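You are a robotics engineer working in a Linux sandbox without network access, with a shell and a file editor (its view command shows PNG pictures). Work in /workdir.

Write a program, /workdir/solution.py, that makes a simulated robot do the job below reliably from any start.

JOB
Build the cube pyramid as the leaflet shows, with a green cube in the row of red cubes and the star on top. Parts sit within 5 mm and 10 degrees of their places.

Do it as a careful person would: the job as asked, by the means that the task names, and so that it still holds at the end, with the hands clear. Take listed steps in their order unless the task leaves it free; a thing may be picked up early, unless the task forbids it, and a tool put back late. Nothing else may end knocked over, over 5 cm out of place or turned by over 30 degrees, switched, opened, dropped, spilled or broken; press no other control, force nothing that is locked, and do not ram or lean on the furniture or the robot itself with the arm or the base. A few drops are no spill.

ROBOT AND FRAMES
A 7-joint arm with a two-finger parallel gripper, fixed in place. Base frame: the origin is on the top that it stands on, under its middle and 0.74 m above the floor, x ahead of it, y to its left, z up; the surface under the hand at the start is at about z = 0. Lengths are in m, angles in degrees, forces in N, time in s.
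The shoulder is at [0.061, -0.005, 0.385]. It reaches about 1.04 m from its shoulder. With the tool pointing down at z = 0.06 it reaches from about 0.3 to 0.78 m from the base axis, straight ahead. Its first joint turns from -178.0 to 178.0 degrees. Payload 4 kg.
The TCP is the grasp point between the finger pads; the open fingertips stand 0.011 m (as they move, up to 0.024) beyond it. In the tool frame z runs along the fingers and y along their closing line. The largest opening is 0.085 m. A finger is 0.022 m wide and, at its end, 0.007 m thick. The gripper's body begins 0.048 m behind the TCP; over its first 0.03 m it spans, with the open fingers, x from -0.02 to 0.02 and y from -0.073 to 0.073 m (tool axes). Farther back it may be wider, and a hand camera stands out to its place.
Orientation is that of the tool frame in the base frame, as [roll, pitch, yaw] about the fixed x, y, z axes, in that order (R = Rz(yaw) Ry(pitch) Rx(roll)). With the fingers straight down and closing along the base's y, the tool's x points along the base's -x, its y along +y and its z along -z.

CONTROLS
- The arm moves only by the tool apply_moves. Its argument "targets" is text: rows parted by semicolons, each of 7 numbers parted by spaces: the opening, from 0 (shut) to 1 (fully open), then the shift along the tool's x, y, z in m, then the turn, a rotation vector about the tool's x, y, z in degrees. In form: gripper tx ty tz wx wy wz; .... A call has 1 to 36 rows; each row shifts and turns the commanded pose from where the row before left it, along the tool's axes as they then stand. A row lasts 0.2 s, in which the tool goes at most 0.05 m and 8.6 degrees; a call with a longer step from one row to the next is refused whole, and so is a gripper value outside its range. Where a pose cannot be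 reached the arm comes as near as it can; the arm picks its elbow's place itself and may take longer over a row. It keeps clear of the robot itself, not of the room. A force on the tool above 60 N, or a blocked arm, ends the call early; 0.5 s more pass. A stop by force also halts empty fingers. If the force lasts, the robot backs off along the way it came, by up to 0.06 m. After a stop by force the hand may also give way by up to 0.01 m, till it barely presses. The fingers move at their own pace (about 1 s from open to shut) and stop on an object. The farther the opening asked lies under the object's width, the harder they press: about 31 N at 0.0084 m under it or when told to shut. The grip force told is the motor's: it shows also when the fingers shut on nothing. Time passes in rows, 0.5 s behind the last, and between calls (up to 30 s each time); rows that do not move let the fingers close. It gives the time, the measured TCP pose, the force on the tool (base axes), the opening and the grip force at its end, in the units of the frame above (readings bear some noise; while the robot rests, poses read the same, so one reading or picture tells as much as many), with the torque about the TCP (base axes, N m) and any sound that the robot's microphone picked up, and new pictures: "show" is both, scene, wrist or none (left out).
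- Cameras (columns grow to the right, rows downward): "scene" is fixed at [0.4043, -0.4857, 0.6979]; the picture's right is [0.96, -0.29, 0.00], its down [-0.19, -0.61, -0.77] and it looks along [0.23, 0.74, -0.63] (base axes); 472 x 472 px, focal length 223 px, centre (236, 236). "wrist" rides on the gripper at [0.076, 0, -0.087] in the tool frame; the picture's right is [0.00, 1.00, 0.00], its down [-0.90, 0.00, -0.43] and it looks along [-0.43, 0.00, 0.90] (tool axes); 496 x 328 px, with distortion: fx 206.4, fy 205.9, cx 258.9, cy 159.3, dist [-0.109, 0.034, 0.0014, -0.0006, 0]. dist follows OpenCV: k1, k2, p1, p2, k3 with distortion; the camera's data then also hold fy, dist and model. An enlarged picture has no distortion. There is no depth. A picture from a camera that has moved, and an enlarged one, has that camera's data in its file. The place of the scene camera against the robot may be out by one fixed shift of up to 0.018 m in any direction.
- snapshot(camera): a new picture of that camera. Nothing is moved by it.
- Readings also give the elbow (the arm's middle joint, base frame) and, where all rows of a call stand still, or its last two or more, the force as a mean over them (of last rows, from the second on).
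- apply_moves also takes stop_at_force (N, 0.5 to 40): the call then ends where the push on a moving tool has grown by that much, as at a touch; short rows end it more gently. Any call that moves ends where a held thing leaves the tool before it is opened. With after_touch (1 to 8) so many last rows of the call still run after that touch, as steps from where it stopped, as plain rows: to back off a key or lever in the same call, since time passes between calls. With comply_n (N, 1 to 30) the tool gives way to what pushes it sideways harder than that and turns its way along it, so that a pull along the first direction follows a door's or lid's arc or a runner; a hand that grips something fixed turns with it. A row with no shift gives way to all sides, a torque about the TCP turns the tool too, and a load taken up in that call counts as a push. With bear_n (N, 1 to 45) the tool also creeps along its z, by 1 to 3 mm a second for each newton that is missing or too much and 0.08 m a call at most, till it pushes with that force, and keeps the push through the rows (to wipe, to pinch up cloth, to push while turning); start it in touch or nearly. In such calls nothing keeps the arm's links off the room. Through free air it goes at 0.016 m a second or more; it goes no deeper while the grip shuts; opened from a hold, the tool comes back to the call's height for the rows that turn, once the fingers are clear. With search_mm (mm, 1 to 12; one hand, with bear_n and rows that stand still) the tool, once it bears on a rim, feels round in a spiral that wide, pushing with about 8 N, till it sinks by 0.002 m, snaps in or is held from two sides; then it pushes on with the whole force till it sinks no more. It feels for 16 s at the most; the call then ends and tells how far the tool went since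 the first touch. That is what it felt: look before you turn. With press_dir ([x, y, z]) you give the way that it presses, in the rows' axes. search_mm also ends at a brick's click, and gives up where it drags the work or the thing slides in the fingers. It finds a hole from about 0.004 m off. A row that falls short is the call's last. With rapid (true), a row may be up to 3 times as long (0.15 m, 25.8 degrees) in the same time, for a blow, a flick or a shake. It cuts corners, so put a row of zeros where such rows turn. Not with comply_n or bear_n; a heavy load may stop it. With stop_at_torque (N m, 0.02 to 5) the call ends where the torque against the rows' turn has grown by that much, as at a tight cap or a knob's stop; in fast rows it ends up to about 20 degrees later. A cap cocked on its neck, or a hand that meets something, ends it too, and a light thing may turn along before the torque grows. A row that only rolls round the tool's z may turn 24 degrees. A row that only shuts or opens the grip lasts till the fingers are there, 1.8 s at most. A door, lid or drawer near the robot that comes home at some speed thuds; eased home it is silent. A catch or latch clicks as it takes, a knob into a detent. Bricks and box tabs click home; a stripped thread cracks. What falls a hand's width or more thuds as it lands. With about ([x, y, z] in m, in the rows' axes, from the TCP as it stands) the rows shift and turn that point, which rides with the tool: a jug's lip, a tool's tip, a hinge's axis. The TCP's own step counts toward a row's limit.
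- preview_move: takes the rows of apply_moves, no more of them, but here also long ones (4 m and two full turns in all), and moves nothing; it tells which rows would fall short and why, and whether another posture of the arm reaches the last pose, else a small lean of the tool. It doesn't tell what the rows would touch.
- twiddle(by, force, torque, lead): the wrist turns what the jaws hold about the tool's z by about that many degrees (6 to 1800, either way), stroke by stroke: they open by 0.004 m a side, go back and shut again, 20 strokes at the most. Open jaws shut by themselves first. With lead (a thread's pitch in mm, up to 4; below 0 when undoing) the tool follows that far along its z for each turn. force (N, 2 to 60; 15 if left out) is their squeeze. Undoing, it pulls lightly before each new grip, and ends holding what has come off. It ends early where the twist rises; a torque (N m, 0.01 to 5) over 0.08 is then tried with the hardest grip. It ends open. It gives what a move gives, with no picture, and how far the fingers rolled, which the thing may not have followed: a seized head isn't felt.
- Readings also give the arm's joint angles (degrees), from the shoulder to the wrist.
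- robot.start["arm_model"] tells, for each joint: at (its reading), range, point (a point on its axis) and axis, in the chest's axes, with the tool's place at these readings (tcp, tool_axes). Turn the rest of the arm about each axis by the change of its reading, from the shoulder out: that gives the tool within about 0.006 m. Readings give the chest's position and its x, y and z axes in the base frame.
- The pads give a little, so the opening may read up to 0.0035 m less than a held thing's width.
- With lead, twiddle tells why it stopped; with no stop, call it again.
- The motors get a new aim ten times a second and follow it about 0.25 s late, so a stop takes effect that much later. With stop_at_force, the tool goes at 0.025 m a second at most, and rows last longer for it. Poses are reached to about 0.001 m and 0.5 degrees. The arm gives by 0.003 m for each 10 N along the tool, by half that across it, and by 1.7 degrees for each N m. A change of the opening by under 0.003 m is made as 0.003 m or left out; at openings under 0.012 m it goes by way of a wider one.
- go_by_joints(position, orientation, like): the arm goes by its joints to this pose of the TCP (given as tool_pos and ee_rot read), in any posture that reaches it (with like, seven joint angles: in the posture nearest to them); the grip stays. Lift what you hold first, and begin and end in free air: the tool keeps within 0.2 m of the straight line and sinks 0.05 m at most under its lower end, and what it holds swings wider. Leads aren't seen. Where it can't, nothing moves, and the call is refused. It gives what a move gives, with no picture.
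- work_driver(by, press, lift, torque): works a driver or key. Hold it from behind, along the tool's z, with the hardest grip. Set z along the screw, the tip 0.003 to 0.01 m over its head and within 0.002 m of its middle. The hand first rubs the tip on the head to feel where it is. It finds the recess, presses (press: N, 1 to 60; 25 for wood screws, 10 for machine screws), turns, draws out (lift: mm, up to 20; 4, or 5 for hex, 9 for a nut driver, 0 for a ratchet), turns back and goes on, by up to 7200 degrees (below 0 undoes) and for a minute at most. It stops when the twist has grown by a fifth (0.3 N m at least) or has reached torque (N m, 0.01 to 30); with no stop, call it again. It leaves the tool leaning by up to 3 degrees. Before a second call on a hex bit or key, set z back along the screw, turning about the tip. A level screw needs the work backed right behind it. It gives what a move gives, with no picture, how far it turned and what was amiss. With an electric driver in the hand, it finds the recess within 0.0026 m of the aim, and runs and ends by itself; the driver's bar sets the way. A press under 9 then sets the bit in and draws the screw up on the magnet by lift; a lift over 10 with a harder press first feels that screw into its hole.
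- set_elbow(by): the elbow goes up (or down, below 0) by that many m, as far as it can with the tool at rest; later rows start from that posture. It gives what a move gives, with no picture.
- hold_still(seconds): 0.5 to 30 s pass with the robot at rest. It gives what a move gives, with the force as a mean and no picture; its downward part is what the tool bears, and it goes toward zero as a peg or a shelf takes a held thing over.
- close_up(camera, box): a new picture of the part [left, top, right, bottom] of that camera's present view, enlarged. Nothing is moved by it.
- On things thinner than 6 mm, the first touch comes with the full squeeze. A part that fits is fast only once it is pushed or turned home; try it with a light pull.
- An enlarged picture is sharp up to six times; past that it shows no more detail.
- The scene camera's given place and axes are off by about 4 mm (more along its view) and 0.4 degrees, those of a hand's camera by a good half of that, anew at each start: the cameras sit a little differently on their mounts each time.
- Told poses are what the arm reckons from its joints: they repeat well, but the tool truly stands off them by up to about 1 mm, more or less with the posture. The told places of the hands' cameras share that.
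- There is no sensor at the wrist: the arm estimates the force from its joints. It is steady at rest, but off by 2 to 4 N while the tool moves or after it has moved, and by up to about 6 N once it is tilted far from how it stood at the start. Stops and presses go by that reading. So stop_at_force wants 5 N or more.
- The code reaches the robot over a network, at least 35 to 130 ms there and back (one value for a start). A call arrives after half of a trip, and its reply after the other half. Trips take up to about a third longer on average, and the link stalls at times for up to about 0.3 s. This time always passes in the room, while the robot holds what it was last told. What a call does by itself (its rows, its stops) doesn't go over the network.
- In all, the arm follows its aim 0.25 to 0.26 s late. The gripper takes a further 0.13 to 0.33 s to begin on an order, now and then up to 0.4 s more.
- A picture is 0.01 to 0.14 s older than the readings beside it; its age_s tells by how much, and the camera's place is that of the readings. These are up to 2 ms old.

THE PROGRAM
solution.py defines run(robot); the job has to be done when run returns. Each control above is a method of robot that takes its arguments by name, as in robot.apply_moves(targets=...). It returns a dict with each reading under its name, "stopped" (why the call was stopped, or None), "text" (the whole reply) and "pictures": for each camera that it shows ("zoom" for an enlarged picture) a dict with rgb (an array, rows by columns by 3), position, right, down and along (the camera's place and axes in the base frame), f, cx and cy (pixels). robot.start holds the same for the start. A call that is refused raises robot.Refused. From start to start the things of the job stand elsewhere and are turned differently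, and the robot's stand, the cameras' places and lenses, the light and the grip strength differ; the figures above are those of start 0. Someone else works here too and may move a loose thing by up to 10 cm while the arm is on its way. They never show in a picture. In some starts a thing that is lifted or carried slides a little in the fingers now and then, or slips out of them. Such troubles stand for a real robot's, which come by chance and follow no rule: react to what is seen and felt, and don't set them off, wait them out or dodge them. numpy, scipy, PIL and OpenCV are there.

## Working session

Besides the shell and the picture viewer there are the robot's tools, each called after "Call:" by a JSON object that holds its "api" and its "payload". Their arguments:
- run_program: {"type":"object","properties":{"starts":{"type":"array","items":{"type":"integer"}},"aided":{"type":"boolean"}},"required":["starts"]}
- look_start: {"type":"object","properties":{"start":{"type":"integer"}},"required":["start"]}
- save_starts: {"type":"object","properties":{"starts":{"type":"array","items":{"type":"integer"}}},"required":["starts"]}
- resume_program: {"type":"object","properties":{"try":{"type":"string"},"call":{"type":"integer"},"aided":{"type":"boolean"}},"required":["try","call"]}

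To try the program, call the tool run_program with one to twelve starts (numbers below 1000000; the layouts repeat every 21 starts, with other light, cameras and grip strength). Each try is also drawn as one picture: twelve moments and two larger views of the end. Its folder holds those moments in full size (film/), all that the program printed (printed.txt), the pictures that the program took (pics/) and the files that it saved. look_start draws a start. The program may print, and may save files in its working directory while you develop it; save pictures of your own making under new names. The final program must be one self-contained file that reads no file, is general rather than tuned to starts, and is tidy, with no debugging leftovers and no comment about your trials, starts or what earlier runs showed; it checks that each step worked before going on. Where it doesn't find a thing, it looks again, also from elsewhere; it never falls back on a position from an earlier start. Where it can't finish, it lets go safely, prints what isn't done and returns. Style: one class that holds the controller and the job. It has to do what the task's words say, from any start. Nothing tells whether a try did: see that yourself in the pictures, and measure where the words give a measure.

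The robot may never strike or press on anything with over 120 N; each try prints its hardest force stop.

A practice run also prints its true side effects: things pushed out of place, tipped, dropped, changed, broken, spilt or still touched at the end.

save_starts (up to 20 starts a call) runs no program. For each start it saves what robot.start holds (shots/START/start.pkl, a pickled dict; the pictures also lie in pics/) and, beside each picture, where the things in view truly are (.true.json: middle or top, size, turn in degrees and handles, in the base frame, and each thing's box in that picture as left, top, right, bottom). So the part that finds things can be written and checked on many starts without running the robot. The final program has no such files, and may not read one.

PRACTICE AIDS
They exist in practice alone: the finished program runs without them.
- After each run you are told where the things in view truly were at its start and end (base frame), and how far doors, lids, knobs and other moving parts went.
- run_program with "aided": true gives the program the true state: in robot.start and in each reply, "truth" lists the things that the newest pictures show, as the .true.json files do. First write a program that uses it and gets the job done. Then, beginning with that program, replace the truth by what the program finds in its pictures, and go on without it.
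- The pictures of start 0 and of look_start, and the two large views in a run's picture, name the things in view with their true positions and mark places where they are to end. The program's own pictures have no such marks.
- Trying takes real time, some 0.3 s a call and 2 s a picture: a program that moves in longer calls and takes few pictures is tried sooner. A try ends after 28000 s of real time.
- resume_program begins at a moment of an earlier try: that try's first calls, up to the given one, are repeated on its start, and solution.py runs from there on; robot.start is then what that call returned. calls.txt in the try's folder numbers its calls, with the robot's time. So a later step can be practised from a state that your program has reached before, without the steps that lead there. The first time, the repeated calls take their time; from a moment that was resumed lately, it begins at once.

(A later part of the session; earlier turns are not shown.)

```bash
cd /workdir/dev; wc -l p*.py tail.py; cat build.sh; cat p1_head.py
```

```text
  411 p1_head.py
  193 p2_vision.py
  157 p3_arm.py
  553 p4_job.py
   29 probe.py
   78 tail.py
 1421 total
#!/bin/sh
cd /workdir/dev
cat p1_head.py p2_vision.py p3_arm.py p4_job.py > sol.py
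if [ "$1" = final ]; then cp sol.py ../solution.py; else cat sol.py tail.py $1 > ../solution.py; fi
"""Build the leaflet's cube pyramid on its stand and put the star on top.

Every part is found by its colour, fitted as a 3D model to the edges in the wrist camera's
pictures, gripped where the hand has room, measured again in the fingers and set down against
the stand as the same picture shows it. Poses are 4x4 matrices; lengths are in metres.
"""
import itertools
from types import SimpleNamespace as Record

import cv2
import numpy as np
from scipy.ndimage import map_coordinates
from scipy.optimize import least_squares
from scipy.spatial import ConvexHull
from scipy.spatial.transform import Rotation

RED, GREEN, BLUE, YELLOW, WOOD = 1, 2, 3, 4, 5
COLOUR_NAMES = {RED: "red", GREEN: "green", BLUE: "blue", YELLOW: "yellow"}

# The leaflet's rows, from the bottom up and from left to right as seen from the front.
ROWS = [
    [RED, RED, GREEN, RED, RED],
    [GREEN, YELLOW, GREEN, GREEN],
    [GREEN, GREEN, BLUE],
    [RED, GREEN],
    [GREEN],
]

# Coloured spots of the leaflet's print: colour, way right of its middle, way up from its foot.
LEAFLET_PRINT = [
    (RED, 0.078, 0.201), (RED, 0.021, 0.207), (RED, -0.03, 0.227), (RED, -0.074, 0.232),
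    (RED, -0.064, 0.139), (RED, 0.026, 0.044), (RED, 0.175, 0.044), (GREEN, 0.052, 0.044),
    (GREEN, -0.097, 0.048), (GREEN, 0.049, 0.226), (GREEN, 0.05, 0.14), (GREEN, -0.041, 0.138),
    (GREEN, 0.158, 0.044), (GREEN, 0.163, 0.233), (BLUE, 0.142, 0.045), (BLUE, -0.14, 0.169),
    (YELLOW, 0.101, 0.044), (YELLOW, 0.15, 0.136),
]
LEAFLET_LEAN = np.radians(30)

CUBE = 0.036
CUBE_ROUND = 0.0015
PITCH = 0.0375
TRAY_OUTER = (0.099, 0.024)
TRAY_INNER = (0.094, 0.019)
TRAY_FLOOR = 0.036
TRAY_RIM = 0.042
STAR_BASE = 0.043
STAR_BASE_HEIGHT = 0.011
STAR_SOCKET = 0.008
STAR_HEIGHT = 0.063
STAR_RADIUS = 0.028
STAR_THICKNESS = 0.012

SHOULDER = np.array([0.06, 0.0, 0.385])
UPPER_ARM, FOREARM, HAND_LENGTH = 0.4208, 0.314, 0.3095
MOST_ROLL = np.radians(140)
FULL_OPENING = 0.0853
GRIP_DEPTH = 0.015
RELEASE = 0.014
LIFT = 0.078
TOUCH_FORCE = 10
HELD_BOX = [125, 85, 395, 265]
AHEAD_BOX = [109, 20, 409, 220]

# How far a fit may shift a pose along and turn it about its own axes.
FLAT = np.array([0.004, 0.004, 1e-6, 1e-6, 1e-6, 0.1])
FREE = np.array([0.004, 0.004, 0.004, 0.15, 0.15, 0.15])
MOUNT_ERROR = np.array([0.0025, 0.0025, 0.004, 0.004, 0.004, 0.004])

X, Y, UP = np.eye(3)


# Geometry

def make_pose(position=(0, 0, 0), rotation=None):
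    pose = np.eye(4)
    pose[:3, 3] = position
    if rotation is not None:
        pose[:3, :3] = rotation
    return pose


def turn(axis, angle):
    return cv2.Rodrigues(np.eye(3)["xyz".index(axis)] * float(angle))[0]


def flat_pose(x, y, z, yaw):
    return make_pose((x, y, z), turn("z", yaw))


def twist_pose(twist):
    return make_pose(twist[:3], cv2.Rodrigues(twist[3:])[0])


def tool_pose(position, heading, lean=0.0):
    """The tool with its camera side toward the heading and its fingers leaning that way."""
    return make_pose(position, turn("z", heading) @ np.diag([1.0, -1, -1]) @ turn("y", lean))


def tool_state(pose):
    """A tool pose as x, y, z, heading and lean."""
    return np.array([*pose[:3, 3], np.arctan2(pose[0, 1], -pose[1, 1]),
                     np.arctan2(pose[2, 0], -pose[2, 2])])


def shifted(pose, shift):
    return make_pose(pose[:3, 3] + shift, pose[:3, :3])


def carry(pose, points):
    return points @ pose[:3, :3].T + pose[:3, 3]


def yaw_of(pose):
    return np.arctan2(pose[1, 0], pose[0, 0])


def bearing_of(point):
    return np.arctan2(point[1] - SHOULDER[1], point[0] - SHOULDER[0])


def wrap(angle, period=2 * np.pi):
    return (angle + period / 2) % period - period / 2


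def angle_between(a, b):
    return Rotation.from_matrix(a[:3, :3].T @ b[:3, :3]).magnitude()


def distance(a, b):
    return np.linalg.norm(a[:3, 3] - b[:3, 3])


def convex(points):
    """A convex solid: its corners and the outward planes of its faces."""
    points = np.asarray(points, float)
    return Record(corners=points, planes=np.unique(ConvexHull(points).equations.round(6), axis=0))


def block(xs, ys, zs):
    return convex(list(itertools.product(xs, ys, zs)))


def moved(solids, pose):
    result = []
    for solid in solids:
        normals = solid.planes[:, :3] @ pose[:3, :3].T
        planes = np.c_[normals, solid.planes[:, 3] - normals @ pose[:3, 3]]
        result.append(Record(corners=carry(pose, solid.corners), planes=planes))
    return result


def packed(solids):
    """The solids as two arrays, each solid filled up to twelve corners and eight planes."""
    corners = np.array([np.resize(solid.corners, (12, 3)) for solid in solids])
    return Record(corners=np.dstack([corners, np.ones(corners.shape[:2])]),
                  planes=np.array([np.resize(solid.planes, (8, 4)) for solid in solids]))


def separation(pack, pose, other):
    """A lower bound of the gap between the pack at the pose and the other; below 0 if they meet."""
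    def beyond(planes, corners):
        heights = corners.swapaxes(0, 1).reshape(-1, 4) @ planes.swapaxes(0, 1).reshape(-1, 4).T
        return heights.reshape(12, len(corners), 8, len(planes)).min(0).max(1)

    return np.maximum(beyond(other.planes, pack.corners @ pose.T),
                      beyond(pack.planes @ np.linalg.inv(pose), other.corners).T).min()


def hidden(points, eye, solids, margin=0.0):
    """Which points have one of the solids, grown by the margin, between them and the eye."""
    result = np.zeros(len(points), bool)
    for solid in solids:
        height = points @ solid.planes[:, :3].T + solid.planes[:, 3] - margin
        rise = (eye - points) @ solid.planes[:, :3].T
        crossing = -height / np.where(np.abs(rise) < 1e-12, 1e-12, rise)
        enter = np.where(rise < -1e-12, crossing, 0).max(1)
        leave = np.where(rise >= -1e-12, crossing, 1).min(1)
        result |= np.maximum(enter, 0) < np.minimum(leave, 1)
    return result


def ring_edges(corners):
    return list(zip(corners, np.roll(corners, -1, axis=0)))


def rectangle(half_x, half_y, z):
    return np.array([(-half_x, -half_y, z), (half_x, -half_y, z),
                     (half_x, half_y, z), (-half_x, half_y, z)])


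def prism_edges(bottom, top):
    return ring_edges(bottom) + ring_edges(top) + list(zip(bottom, top))


def make_shape(solids, edges, **details):
    """A model made of convex solids, with points strewn along its edges and through its core."""
    points, tangents = [], []
    for start, end in edges:
        length = np.linalg.norm(end - start)
        for share in np.linspace(0.14, 0.86, max(2, round(length / 0.004))):
            points.append(start + share * (end - start))
            tangents.append((end - start) / length)
    core = [0.375 * (a + b) + 0.25 * solid.corners.mean(0) for solid in solids
            for a, b in itertools.combinations_with_replacement(solid.corners, 2)]
    return Record(solids=solids, points=np.array(points), tangents=np.array(tangents),
                  core=np.array(core), **details)


def cube_shape():
    half = CUBE / 2
    edges = prism_edges(rectangle(half, half, -half), rectangle(half, half, half))
    return make_shape([block(*[(-half, half)] * 3)], edges, height=CUBE, symmetry=4,
                      rests=[make_pose(half * UP)],
                      holds=[Record(centre=np.zeros(3), axis=Y, width=CUBE)])


def star_shape():
    """The topper about its middle, with the star's faces across y."""
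    half, foot = STAR_BASE / 2, -STAR_HEIGHT / 2
    bottom, top = rectangle(half, half, foot), rectangle(half, half, foot + STAR_BASE_HEIGHT)
    hub = np.array([0, 0, STAR_HEIGHT / 2 - STAR_RADIUS])
    angles = np.arange(10) * np.pi / 5
    radii = STAR_RADIUS * np.tile([1.0, 0.45], 5)
    outline = hub + np.c_[np.sin(angles), np.zeros(10), np.cos(angles)] * radii[:, None]
    across = np.array([0, STAR_THICKNESS / 2, 0])
    solids = [convex([*bottom, *top])]
    for tip in range(0, 10, 2):
        kite = np.array([hub, outline[tip - 1], outline[tip], outline[tip + 1]])
        solids.append(convex([*(kite - across), *(kite + across)]))
    edges = prism_edges(bottom, top) + prism_edges(outline - across, outline + across)
    corners = np.vstack([solid.corners for solid in solids])
    rests = [make_pose(-foot * UP)]
    for lying in (turn("x", np.radians(106.6)), turn("y", np.radians(83))):
        rests.append(make_pose(-(corners @ lying[2]).min() * UP, lying))
    holds = [Record(centre=hub, axis=Y, width=STAR_THICKNESS),
             Record(centre=outline[2] * UP, axis=X, width=2 * outline[2, 0])]
    return make_shape(solids, edges, height=STAR_HEIGHT, symmetry=2, rests=rests, holds=holds)


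def stand_shape():
    """The stand on the table: x runs along the row, and the front faces -y."""
    (long, wide), (inner_long, inner_wide) = TRAY_OUTER, TRAY_INNER
    solids = [block((-long, long), (-wide, wide), (0.031, TRAY_RIM)),
              block((-0.072, 0.072), (-0.04, 0.04), (0.0, 0.007)),
              block((-0.032, 0.032), (-0.018, 0.018), (0.007, 0.031))]
    edges = (ring_edges(rectangle(long, wide, TRAY_RIM))
             + ring_edges(rectangle(inner_long, inner_wide, TRAY_RIM)))
    return make_shape(solids, edges)


def finger_reach(opening):
    """How far the fingertips stand beyond the TCP; they swing on links as the hand opens."""
    link = 0.0572
    return 0.0243 - link + np.sqrt(link ** 2 - (opening / 2 - 0.005) ** 2)


def finger_solids(opening):
    """The fingers, their links and the palm, in the tool frame."""
    gap, tip = opening / 2, finger_reach(opening)
    pad = [(gap, tip), (gap + 0.0075, tip), (gap + 0.0145, tip - 0.006),
           (gap + 0.0145, tip - 0.04), (gap, tip - 0.04)]
    links = [(gap, tip - 0.038), (gap + 0.0145, tip - 0.038), (gap + 0.031, tip - 0.044),
             (0.063 + 0.26 * gap, -0.082), (0.066, -0.095), (0.006, -0.08)]
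    solids = [block((-0.02, 0.02), (-0.03, 0.03), (-0.105, -0.048))]
    for side in (-1, 1):
        for outline, half in ((pad, 0.011), (links, 0.02)):
            solids.append(convex([(x, side * y, z) for x in (-half, half) for y, z in outline]))
    return solids


def hand_solids(opening):
    """The fingers with the gripper's body, the wrist and the cameras, in the tool frame."""
    return finger_solids(opening) + [
        block((-0.042, 0.042), (-0.042, 0.042), (-0.26, -0.095)),
        block((-0.05, 0.05), (-0.06, 0.06), (-0.36, -0.26)),
        block((0.03, 0.1), (-0.015, 0.015), (-0.127, -0.08)),
        block((-0.056, -0.03), (-0.021, 0.021), (-0.123, -0.082)),
        block((0.03, 0.081), (-0.048, 0.048), (-0.17, -0.136))]


CUBE_SHAPE, STAR_SHAPE, STAND_SHAPE = cube_shape(), star_shape(), stand_shape()
ARM_LINKS = [packed([block((0.15, UPPER_ARM + 0.04), (-0.05, 0.05), (-0.045, 0.045))]),
             packed([block((-FOREARM, 0.0), (-0.05, 0.05), (-0.045, 0.045))])]
ROBOT_BODY = [block((-0.11, 0.11), (-0.11, 0.11), (0.0, 0.07)),
              block((-0.115, 0.125), (-0.145, 0.225), (0.065, 0.105)),
              block((0.0, 0.12), (-0.06, 0.06), (0.1, 0.4)),
              block((-0.09, -0.02), (0.13, 0.2), (0.1, 0.8)),
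              block((-0.08, 0.04), (0.07, 0.26), (0.78, 0.9))]
TABLE = block((-2, 2), (-2, 2), (-0.1, 0.0))
LEAFLET_CARD = convex([(x, y, z) for x in (-0.215, 0.215)
                       for y, z in ((-0.005, 0.0), (0.148, 0.265), (0.2, 0.0))])
LEAFLET_ROOM = [convex([(x, y, z) for x in (-0.222, 0.222)
                        for y, z in ((-0.018, 0.0), (0.142, 0.277), (0.21, 0.277), (0.21, 0.0))]),
                block((-2, 2), (0.2, 1), (0, 2))]


# Pictures

def white_balanced(rgb):
    """The picture scaled so that the commonest bright tint, the table's, is white."""
    image = rgb.astype(np.float32)
    pixels = image[::4, ::4].reshape(-1, 3) + 1
    pixels = pixels[pixels.mean(1) >= np.percentile(pixels.mean(1), 45)]
    tints = pixels / pixels.mean(1, keepdims=True)
    near = np.linalg.norm(tints - 1, axis=1) < 0.26
    if near.sum() < 50:
        return image / 200
    for radius in (0.1, 0.05, 0.03):
        offsets = np.linalg.norm(tints - np.median(tints[near], axis=0), axis=1)
        near = offsets <= max(radius, np.percentile(offsets, 1))
    return image / np.median(pixels[near], axis=0)


def colour_labels(image):
    hue, saturation, value = cv2.split(cv2.cvtColor(image, cv2.COLOR_RGB2HSV))
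    labels = np.zeros(hue.shape, np.uint8)
    labels[(saturation > 0.22) & ((hue > 320) | (hue < 8))] = RED
    labels[(saturation > 0.22) & (hue > 125) & (hue < 180)] = GREEN
    labels[(saturation > 0.36) & (hue > 200) & (hue < 245)] = BLUE
    labels[(saturation > 0.22) & (hue > 18) & (hue < 42)] = WOOD
    labels[(saturation > np.where(hue > 42, 0.33, 0.55)) & (hue > 39) & (hue < 65)] = YELLOW
    labels[value < 0.16] = 0
    return labels


def make_view(picture):
    """A picture without distortion, with its colour labels and its camera's told pose."""
    image = white_balanced(picture["rgb"])
    centre = np.array([picture["cx"], picture["cy"]]) - 0.5
    valid = np.ones(image.shape[:2], np.uint8)
    if picture.get("dist") is not None:
        lens = np.array([[picture["f"], 0, centre[0]], [0, picture["fy"], centre[1]], [0, 0, 1]])
        border = np.array([image.shape[1], image.shape[0]]) // 20
        centre = centre + border
        ideal = np.array([[picture["f"], 0, centre[0]], [0, picture["f"], centre[1]], [0, 0, 1]])
        size = (int(image.shape[1] + 2 * border[0]), int(image.shape[0] + 2 * border[1]))
        maps = cv2.initUndistortRectifyMap(lens, np.array(picture["dist"], float), None, ideal,
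                                           size, cv2.CV_32FC1)
        image = cv2.remap(image, *maps, cv2.INTER_LINEAR, borderMode=cv2.BORDER_REPLICATE)
        valid = cv2.remap(valid, *maps, cv2.INTER_NEAREST)
    image = cv2.GaussianBlur(image, (0, 0), 0.7)
    axes = np.array([picture["right"], picture["down"], picture["along"]]).T
    told = make_pose(picture["position"], Rotation.from_matrix(axes).as_matrix())
    return Record(image=image, labels=colour_labels(image) * valid, valid=valid > 0, told=told,
                  pose=told, f=picture["f"], centre=centre, hand=[])


def project(view, points):
    local = (points - view.pose[:3, 3]) @ view.pose[:3, :3]
    return local[..., :2] / np.maximum(local[..., 2:], 1e-3) * view.f + view.centre


def pixel_rays(view, pixels):
    flat = (np.atleast_2d(pixels) - view.centre) / view.f
    return np.c_[flat, np.ones(len(flat))] @ view.pose[:3, :3].T


def on_level(view, pixels, z):
    """Where the pixels' rays meet the level z."""
    rays, eye = pixel_rays(view, pixels), view.pose[:3, 3]
    return eye + rays * ((z - eye[2]) / np.minimum(rays[:, 2], -1e-6))[:, None]


def values_at(array, pixels):
    """The array's values at the pixels, and zero outside it."""
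    cols, rows = np.moveaxis(np.round(np.clip(pixels, -1, 1e4)).astype(int), -1, 0)
    inside = (cols >= 0) & (rows >= 0) & (cols < array.shape[1]) & (rows < array.shape[0])
    return np.where(inside, array[rows * inside, cols * inside], array.dtype.type(0))


def silhouette(view, corner_sets):
    mask = np.zeros(view.labels.shape, np.uint8)
    for corners in corner_sets:
        pixels = np.clip(project(view, corners), -2e4, 2e4)
        hull = cv2.convexHull(np.round(pixels * 8).astype(np.int32))
        cv2.fillConvexPoly(mask, hull, 1, shift=3)
    return mask > 0


def outline_of(view, shape, pose):
    return silhouette(view, [carry(pose, solid.corners) for solid in shape.solids])


def blobs(mask, least):
    """The mask's connected patches of at least that many pixels, the largest first."""
    count, index, stats, _ = cv2.connectedComponentsWithStats(mask.astype(np.uint8), None, 4)
    areas = stats[:, cv2.CC_STAT_AREA]
    return [index == i for i in np.argsort(-areas) if i > 0 and areas[i] >= least]


def middle_of(mask):
    moments = cv2.moments(mask.astype(np.uint8), True)
    return np.array([moments["m10"], moments["m01"]]) / max(moments["m00"], 1)


def match_outline(view, shape, blob, known, rests, yaws):
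    """The pose, among turns of the resting poses, whose outline covers the blob best."""
    best = (0.0, None)
    middle = middle_of(blob)
    for rest, yaw in itertools.product(rests, yaws):
        level = max(rest[2, 3], CUBE / 2)
        aim = on_level(view, middle, level)[0]
        pose = flat_pose(aim[0], aim[1], 0, yaw) @ rest
        outline = outline_of(view, shape, pose) & known
        if outline.any():
            pose = shifted(pose, aim - on_level(view, middle_of(outline), level)[0])
            outline = outline_of(view, shape, pose) & known
            share = np.count_nonzero(outline & blob) / np.count_nonzero(outline | blob)
            if share > best[0]:
                best = (share, pose)
    return best
```

```bash
cd /workdir/dev; cat p2_vision.py
```

```text
def edge_points(shape, eye):
    """The shape's edge points as seen from an eye in its frame, and how much each tells.

    A cube's edges are rounded: its outline lies where the line of sight grazes the round, and
    where an edge between two faces shows depends on the light.
    """
    if shape is not CUBE_SHAPE:
        return shape.points, np.ones(len(shape.points))
    outward = np.sign(shape.points) * (np.abs(shape.tangents) < 0.5) / np.sqrt(2)
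    grazing = np.cross(shape.tangents, shape.points - eye)
    grazing /= np.linalg.norm(grazing, axis=1, keepdims=True)
    agree = (grazing * outward).sum(1, keepdims=True)
    on_outline = agree ** 2 > 0.45
    normals = np.where(on_outline, grazing * np.sign(agree), outward)
    return shape.points + CUBE_ROUND * (normals - np.sqrt(2) * outward), np.where(on_outline[:, 0], 1, 0.1)


def visible_edges(view, shape, pose, blockers):
    """The edge points that the view shows apart from their neighbours, with tangents and weights."""
    eye = view.pose[:3, 3]
    own, weights = edge_points(shape, carry(np.linalg.inv(pose), eye))
    points = carry(pose, own)
    pixels = project(view, points)
    seen = np.ones(len(points), bool)
    for step in ((4, 4), (-4, 4), (4, -4), (-4, -4)):
        seen &= values_at(view.valid, pixels + step)
    index = np.flatnonzero(seen)
    index = index[~hidden(points[index], eye, moved(shape.solids, pose), -0.0007)]
    index = index[~hidden(points[index], eye, blockers + view.hand, 0.0015)]
    along = project(view, points[index] + shape.tangents[index] @ pose[:3, :3].T * 1e-3) - pixels[index]
    length = np.linalg.norm(along, axis=1, keepdims=True) + 1e-9
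    along /= length
    apart = pixels[index][None] - pixels[index][:, None]
    lengthwise = np.abs((apart * along[:, None]).sum(2))
    crosswise = np.abs(apart[..., 0] * along[:, None, 1] - apart[..., 1] * along[:, None, 0])
    depth = np.linalg.norm(points[index] - eye, axis=1)
    crowded = ((crosswise < 3) & (lengthwise < 3 * length + 1) & (np.abs(along @ along.T) > 0.9)
               & (depth[:, None] - depth[None] > 0.008)).any(1)
    index = index[~crowded & (length[:, 0] > 0.3e-3 * view.f / depth)]
    return own[index], shape.tangents[index], weights[index]


def find_edges(view, points, tangents, reach):
    """The picture's edges within reach pixels across the model's: places, normals, strengths."""
    pixels = project(view, points)
    along = project(view, points + tangents * 1e-3) - pixels
    along /= np.linalg.norm(along, axis=1, keepdims=True) + 1e-9
    normals = np.c_[-along[:, 1], along[:, 0]]
    steps = np.arange(-np.ceil(2 * reach) - 2, np.ceil(2 * reach) + 3) / 2
    grid = (pixels[:, None, None] + steps[:, None, None] * normals[:, None, None]
            + np.array([-1.5, 0, 1.5])[:, None] * along[:, None, None])
    profile = np.stack([map_coordinates(channel, [grid[..., 1], grid[..., 0]], order=1, mode="nearest")
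                        for channel in np.moveaxis(view.image, 2, 0)], -1).mean(2)
    slope = np.linalg.norm(profile[:, 2:] - profile[:, :-2], axis=2)
    before, at, after = slope[:, :-2], slope[:, 1:-1], slope[:, 2:]
    peaks = np.where((at >= before) & (at >= after), at, 0)
    best = (peaks / (1 + (steps[2:-2] / reach) ** 2)).argmax(1)
    pick = (np.arange(len(points)), best)
    bend = np.minimum(before[pick] - 2 * at[pick] + after[pick], -1e-6)
    offsets = steps[2:-2][best] + np.clip(0.25 * (before[pick] - after[pick]) / bend, -0.5, 0.5)
    return pixels + offsets[:, None] * normals, normals, peaks[pick]


def fit_edges(view, shape, pose, spread, reach, blockers):
    """Fit the shape to the view's edges, from a pose that is good to reach metres.

    The spread tells how far the pose may give along and about its own axes. The result holds
    the pose, the share of the visible edge that was found, and the edge places themselves.
    """
    scale = view.f / distance(view.pose, pose)
    finest = max(1.5, 0.0006 * scale)
    spread, twist, start = np.array(spread), np.zeros(6), pose
    for window in np.geomspace(max(reach * scale, finest), finest, 4):
        points, tangents, weights = visible_edges(view, shape, pose, blockers)
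        if len(points) < 8:
            return Record(pose=start, share=0.0, count=0)
        places, normals, strength = find_edges(view, carry(pose, points), tangents @ pose[:3, :3].T, window)
        trust = np.clip((strength - 0.015) / 0.04, 0, 1)
        for _ in range(4):
            world = carry(pose, points)
            local = (world - view.pose[:3, 3]) @ view.pose[:3, :3]
            miss = ((project(view, world) - places) * normals).sum(1)
            slope = np.c_[normals, -(normals * local[:, :2]).sum(1) / local[:, 2]] * view.f / local[:, 2:]
            slope = slope @ view.pose[:3, :3].T @ start[:3, :3]
            arms = (world - pose[:3, 3]) @ start[:3, :3]
            jacobian = np.c_[slope, np.cross(arms, slope)] * spread
            weight = weights * trust / (1 + (miss / (0.35 * window)) ** 2)
            twist -= np.linalg.solve(jacobian.T @ (jacobian * weight[:, None]) + np.eye(6),
                                     jacobian.T @ (weight * miss) + twist)
            pose = start @ twist_pose(twist * spread)
    found = (np.abs(miss) < 0.6 * finest) & (trust > 0.3)
    return Record(pose=pose, share=np.average(found, weights=weights), count=int(found.sum()),
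                  points=points[found], places=places[found], normals=normals[found], weights=weights[found])


def best_fit(view, shape, poses, spread, reach, blockers):
    """The best of the fits from several poses, or the first one that leaves no doubt."""
    fits = []
    for pose in poses:
        fits.append(fit_edges(view, shape, pose, spread, reach, blockers))
        if fits[-1].share > 0.85:
            break
    return max(fits, key=lambda fit: fit.share)


def open_area(view, blockers):
    """The pixels that neither the hand nor any of the blockers covers."""
    eye, along = view.pose[:3, 3], view.pose[:3, 2]
    ahead = [solid.corners for solid in blockers + view.hand if ((solid.corners - eye) @ along).max() > 0.02]
    covered = cv2.dilate(silhouette(view, ahead).astype(np.uint8), np.ones((5, 5), np.uint8))
    return view.valid & (covered == 0)


def colour_cover(view, shape, pose, colour, blockers):
    """How much of the shape is in sight, and how much of that has the colour."""
    points = carry(pose, shape.core)
    pixels = project(view, points)
    seen = values_at(view.valid, pixels) & ~hidden(points, view.pose[:3, 3], blockers + view.hand, 0.002)
    return seen.mean(), np.count_nonzero(values_at(view.labels, pixels[seen]) == colour) / max(seen.sum(), 1)


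def split_in_two(mask):
    """A mask's halves along its longest axis."""
    rows, cols = np.nonzero(mask)
    offsets = np.c_[cols, rows] - middle_of(mask)
    first = offsets @ np.linalg.eigh(offsets.T @ offsets)[1][:, 1] > 0
    half = np.zeros_like(mask)
    half[rows[first], cols[first]] = True
    return half, mask & ~half


def fit_leaflet(views, stand):
    """The foot of the leaflet that stands beside the stand, and the share of its print seen."""
    colours, xs, ups = np.array(LEAFLET_PRINT).T
    marks = np.c_[xs, ups * np.sin(LEAFLET_LEAN), ups * np.cos(LEAFLET_LEAN)]
    misses = [{colour: cv2.distanceTransform((view.labels != colour).astype(np.uint8), cv2.DIST_L2, 3)
               for colour in COLOUR_NAMES} for view in views]

    def scores(feet):
        cos, sin = np.cos(feet[:, 2:]), np.sin(feet[:, 2:])
        points = np.stack([feet[:, :1] + cos * marks[:, 0] - sin * marks[:, 1],
                           feet[:, 1:2] + sin * marks[:, 0] + cos * marks[:, 1],
                           0 * cos + marks[:, 2]], -1)
        hits = []
        for view, miss in zip(views, misses):
            pixels = project(view, points)
            hits.append([values_at(view.valid, pixels[:, i])
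                         / (1 + (values_at(miss[colour], pixels[:, i]) / 3) ** 2)
                         for i, colour in enumerate(colours)])
        return np.mean(hits, axis=(0, 1)), np.max(hits, axis=0).mean(0)

    feet = np.array([(*carry(stand, np.array([x, side * y, 0]))[:2], yaw_of(stand) + (side < 0) * np.pi + yaw)
                     for side in (1, -1) for x in np.arange(-0.2, 0.201, 0.01)
                     for y in np.arange(0.1, 0.401, 0.01) for yaw in np.arange(-0.3, 0.31, 0.06)])
    best = feet[scores(feet)[0].argmax()]
    feet = best + np.array(list(itertools.product(np.linspace(-1, 1, 11), repeat=3))) * (0.012, 0.012, 0.06)
    score, seen = scores(feet)
    x, y, yaw = feet[score >= 0.99 * score.max()].mean(0)
    return flat_pose(x, y, 0, yaw), seen[score.argmax()]


def spot_stand(view):
    """How well the most stand-like wooden patch within reach matches, and the stand's pose."""
    known = open_area(view, []) & ~np.isin(view.labels, list(COLOUR_NAMES))
    matches = [(0.0, None)]
    for blob in blobs((view.labels == WOOD) & known, 60)[:8]:
        if 0.2 < np.linalg.norm((on_level(view, middle_of(blob), 0.03)[0] - SHOULDER)[:2]) < 0.8:
            matches.append(match_outline(view, STAND_SHAPE, blob, known, [np.eye(4)],
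                                         np.radians(np.arange(0, 180, 3))))
    return max(matches, key=lambda match: match[0])


def fit_stand(view, stand, blockers):
    """Fit the tray's rim, whose two edges lie so close together that it takes several tries."""
    starts = [stand @ flat_pose(x, y, 0, 0) for y in (0, 0.003, -0.003, 0.006, -0.006) for x in (0, 0.004, -0.004)]
    return best_fit(view, STAND_SHAPE, starts, (0.003, 0.003, 0.002, 0.002, 0.002, 0.03), 0.003, blockers)


def adjust_mount(sightings, stand):
    """The camera's error on its mount and the stand's pose that explain all the sightings."""
    def misses(values):
        result = [values[:6]]
        for view, fit in sightings:
            view.pose = view.told @ twist_pose(values[:6] * MOUNT_ERROR)
            pixels = project(view, carry(stand @ twist_pose(values[6:] * FLAT), fit.points))
            result.append(((pixels - fit.places) * fit.normals).sum(1) * distance(view.pose, stand)
                          / view.f / 0.00015 / np.sqrt(fit.count))
        return np.concatenate(result + [0.01 * values[6:]])

    values = least_squares(misses, np.zeros(12), diff_step=1e-4).x
    return twist_pose(values[:6] * MOUNT_ERROR), stand @ twist_pose(values[6:] * FLAT)
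```

```bash
cd /workdir/dev; cat p3_arm.py
```

```text
# Arm and plans

def pose_from(reply):
    return make_pose(reply["tool_pos"], Rotation.from_euler("xyz", reply["ee_rot"], True).as_matrix())


def link_poses(tool):
    """The upper arm and the forearm, elbow up, for a tool pose; None if it is out of reach."""
    wrist = tool[:3, 3] - HAND_LENGTH * tool[:3, 2]
    span = np.linalg.norm(wrist - SHOULDER)
    if not 0.255 < span < 0.727:
        return None
    rise = np.arcsin((wrist - SHOULDER)[2] / span)
    upper = rise + np.arccos((UPPER_ARM ** 2 + span ** 2 - FOREARM ** 2) / (2 * UPPER_ARM * span))
    lower = rise - np.arccos((FOREARM ** 2 + span ** 2 - UPPER_ARM ** 2) / (2 * FOREARM * span))
    swing = turn("z", bearing_of(wrist))
    links = make_pose(SHOULDER, swing @ turn("y", -upper)), make_pose(wrist, swing @ turn("y", -lower))
    return links if links[1][:3, 0] @ tool[:3, 2] > np.cos(np.radians(110)) else None


def wrist_roll(tool):
    """How far the tool's heading is turned from the way that the arm points."""
    return wrap(tool_state(tool)[3] - bearing_of(tool[:3, 3] - HAND_LENGTH * tool[:3, 2]))


def clearance(tool, hand, room):
    """How far the hand and the arm stay from the room at a tool pose; -1 if it is out of reach."""
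    links = link_poses(tool)
    if links is None:
        return -1.0
    return min(separation(pack, pose, room) for pack, pose in zip([hand, *ARM_LINKS], [tool, *links]))


def backed_off(tool, rise=LIFT):
    """The tool drawn back and up by that height, halfway between its axis and the vertical."""
    way = UP - tool[:3, 2]
    return shifted(tool, way * rise / way[2])


def steps_between(start, end, stride, swing):
    """Poses from one tool pose to another, at most a stride and a swing apart."""
    rotation = Rotation.from_matrix(start[:3, :3].T @ end[:3, :3]).as_rotvec()
    count = int(max(distance(start, end) / stride, np.linalg.norm(rotation) / swing)) + 1
    return [make_pose(start[:3, 3] + share * (end[:3, 3] - start[:3, 3]),
                      start[:3, :3] @ Rotation.from_rotvec(share * rotation).as_matrix())
            for share in np.arange(1, count + 1) / count]


def poses_along(states, stride, swing):
    """Tool poses along a line of tool states, with a pause at each corner."""
    poses = []
    for start, end in itertools.pairwise(states):
        change = end - start
        count = np.ceil(max(np.linalg.norm(change[:3]) / stride, np.linalg.norm(change[3:]) / swing))
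        for share in np.r_[0, np.arange(1, count + 1) / count] if count else []:
            state = start + share * change
            poses.append(tool_pose(state[:3], *state[3:]))
    return poses


def routes(start, end):
    """Lines of tool states from one state to another, the lower and straighter ones first."""
    for radius, share in [(None, 0.5), *itertools.product((0.45, 0.33, 0.6), (0.5, 0, 1))]:
        for height in (0.0, 0.16, 0.22, 0.3, 0.38):
            first, last = start.copy(), end.copy()
            first[2], last[2] = max(start[2], height), max(end[2], height)
            middle = []
            if radius:
                bearing = (bearing_of(start) + bearing_of(end)) / 2
                middle = [np.r_[(SHOULDER + radius * turn("z", bearing) @ X)[:2], max(first[2], last[2]),
                                (start + share * (end - start))[3:]]]
            yield [start, first, *middle, last, end]


def row_text(poses, opening):
    """The rows that lead through the poses, in the form that apply_moves takes."""
    rows = []
    for start, end in itertools.pairwise(poses):
        step = np.linalg.inv(start) @ end
        numbers = [opening / FULL_OPENING, *step[:3, 3], *Rotation.from_matrix(step[:3, :3]).as_rotvec(True)]
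        rows.append(" ".join(f"{number:.6f}" for number in numbers))
    return "; ".join(rows)


def righted(shape, pose):
    """The same pose, but for a cube with its axes renamed so that z points most nearly up."""
    if shape is not CUBE_SHAPE:
        return pose
    top = np.abs(pose[2, :3]).argmax()
    x, z = pose[:3, (top + 1) % 3], pose[:3, top] * np.sign(pose[2, top])
    return make_pose(pose[:3, 3], np.c_[x, np.cross(z, x), z])


def alike_poses(shape, pose):
    return [pose @ flat_pose(0, 0, 0, 2 * np.pi * i / shape.symmetry) for i in range(shape.symmetry)]


def grasp_choices(part, plain):
    """The ways to grip a part, the upright, square and roomy ones first; or only plain ones."""
    leans = np.radians(range(-20, 21, 5) if plain else range(-55, 80, 5))
    skews = np.radians([0] if plain else range(-24, 25, 8))
    choices = []
    for rank, hold in enumerate(part.shape.holds[:1] if plain else part.shape.holds):
        for pose in alike_poses(part.shape, part.pose):
            axis = pose[:3, :3] @ hold.axis
            heading = np.arctan2(axis[1], axis[0]) - np.pi / 2
            cost = rank + 0.05 * wrap(heading - bearing_of(pose[:3, 3])) ** 2
            if abs(axis[2]) < 0.5:
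                choices += [(cost + abs(lean) + 4 * abs(skew) + tight, pose, hold, heading, lean, skew, slack)
                            for lean in leans for skew in skews for slack, tight in ((0.02, 0), (0.01, 0.2))]
    for _, pose, hold, heading, lean, skew, slack in sorted(choices, key=lambda choice: choice[0]):
        tool = tool_pose(carry(pose, hold.centre) + 0.006 * abs(np.sin(lean)) * UP, heading + skew, lean)
        tool = shifted(tool, -GRIP_DEPTH * tool[:3, 2])
        if abs(wrist_roll(tool)) < MOST_ROLL and link_poses(tool):
            yield Record(tool=tool, part_pose=pose, hold=hold,
                         opening=min(hold.width + 0.03 * abs(skew) + slack, FULL_OPENING))


def grip_of(grasp):
    """The part's pose in the tool frame once the closing fingers have squared it."""
    grip = np.linalg.inv(grasp.tool) @ grasp.part_pose
    grip[:3, :3] = Rotation.align_vectors(-Y, grip[:3, :3] @ grasp.hold.axis)[0].as_matrix() @ grip[:3, :3]
    grip[1, 3] = 0
    return grip


def pyramid_slots():
    """The places of the parts in the stand's frame, in the leaflet's order.

    The lip is how deep a part has to go into a close fit: the tray, or the star's own socket.
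    """
    slots, below = [], []
    for level, colours in enumerate(ROWS):
        height = TRAY_FLOOR + (level + 0.5) * CUBE
        below = [Record(name=f"{COLOUR_NAMES[colour]} cube {i + 1} of row {level + 1}", colour=colour,
                        shape=CUBE_SHAPE, rests_on=below[i:i + 2], part=None,
                        lip=0.0 if level else TRAY_RIM - TRAY_FLOOR,
                        pose=flat_pose((i - (len(colours) - 1) / 2) * PITCH, 0, height, 0))
                 for i, colour in enumerate(colours)]
        slots += below if level else [below[i] for i in (0, 1, 4, 3, 2)]
    seat = shifted(below[0].pose, (CUBE / 2 - STAR_SOCKET + STAR_HEIGHT / 2) * UP)
    return slots + [Record(name="star", colour=YELLOW, shape=STAR_SHAPE, rests_on=below, part=None,
                           lip=STAR_SOCKET, pose=seat)]


def suits(part, slot):
    return part.colour == slot.colour and part.shape is slot.shape


def solids_of(parts):
    return [solid for part in parts for solid in moved(part.shape.solids, part.pose)]


def without(parts, *left_out):
    return [part for part in parts if all(part is not other for other in left_out)]
```

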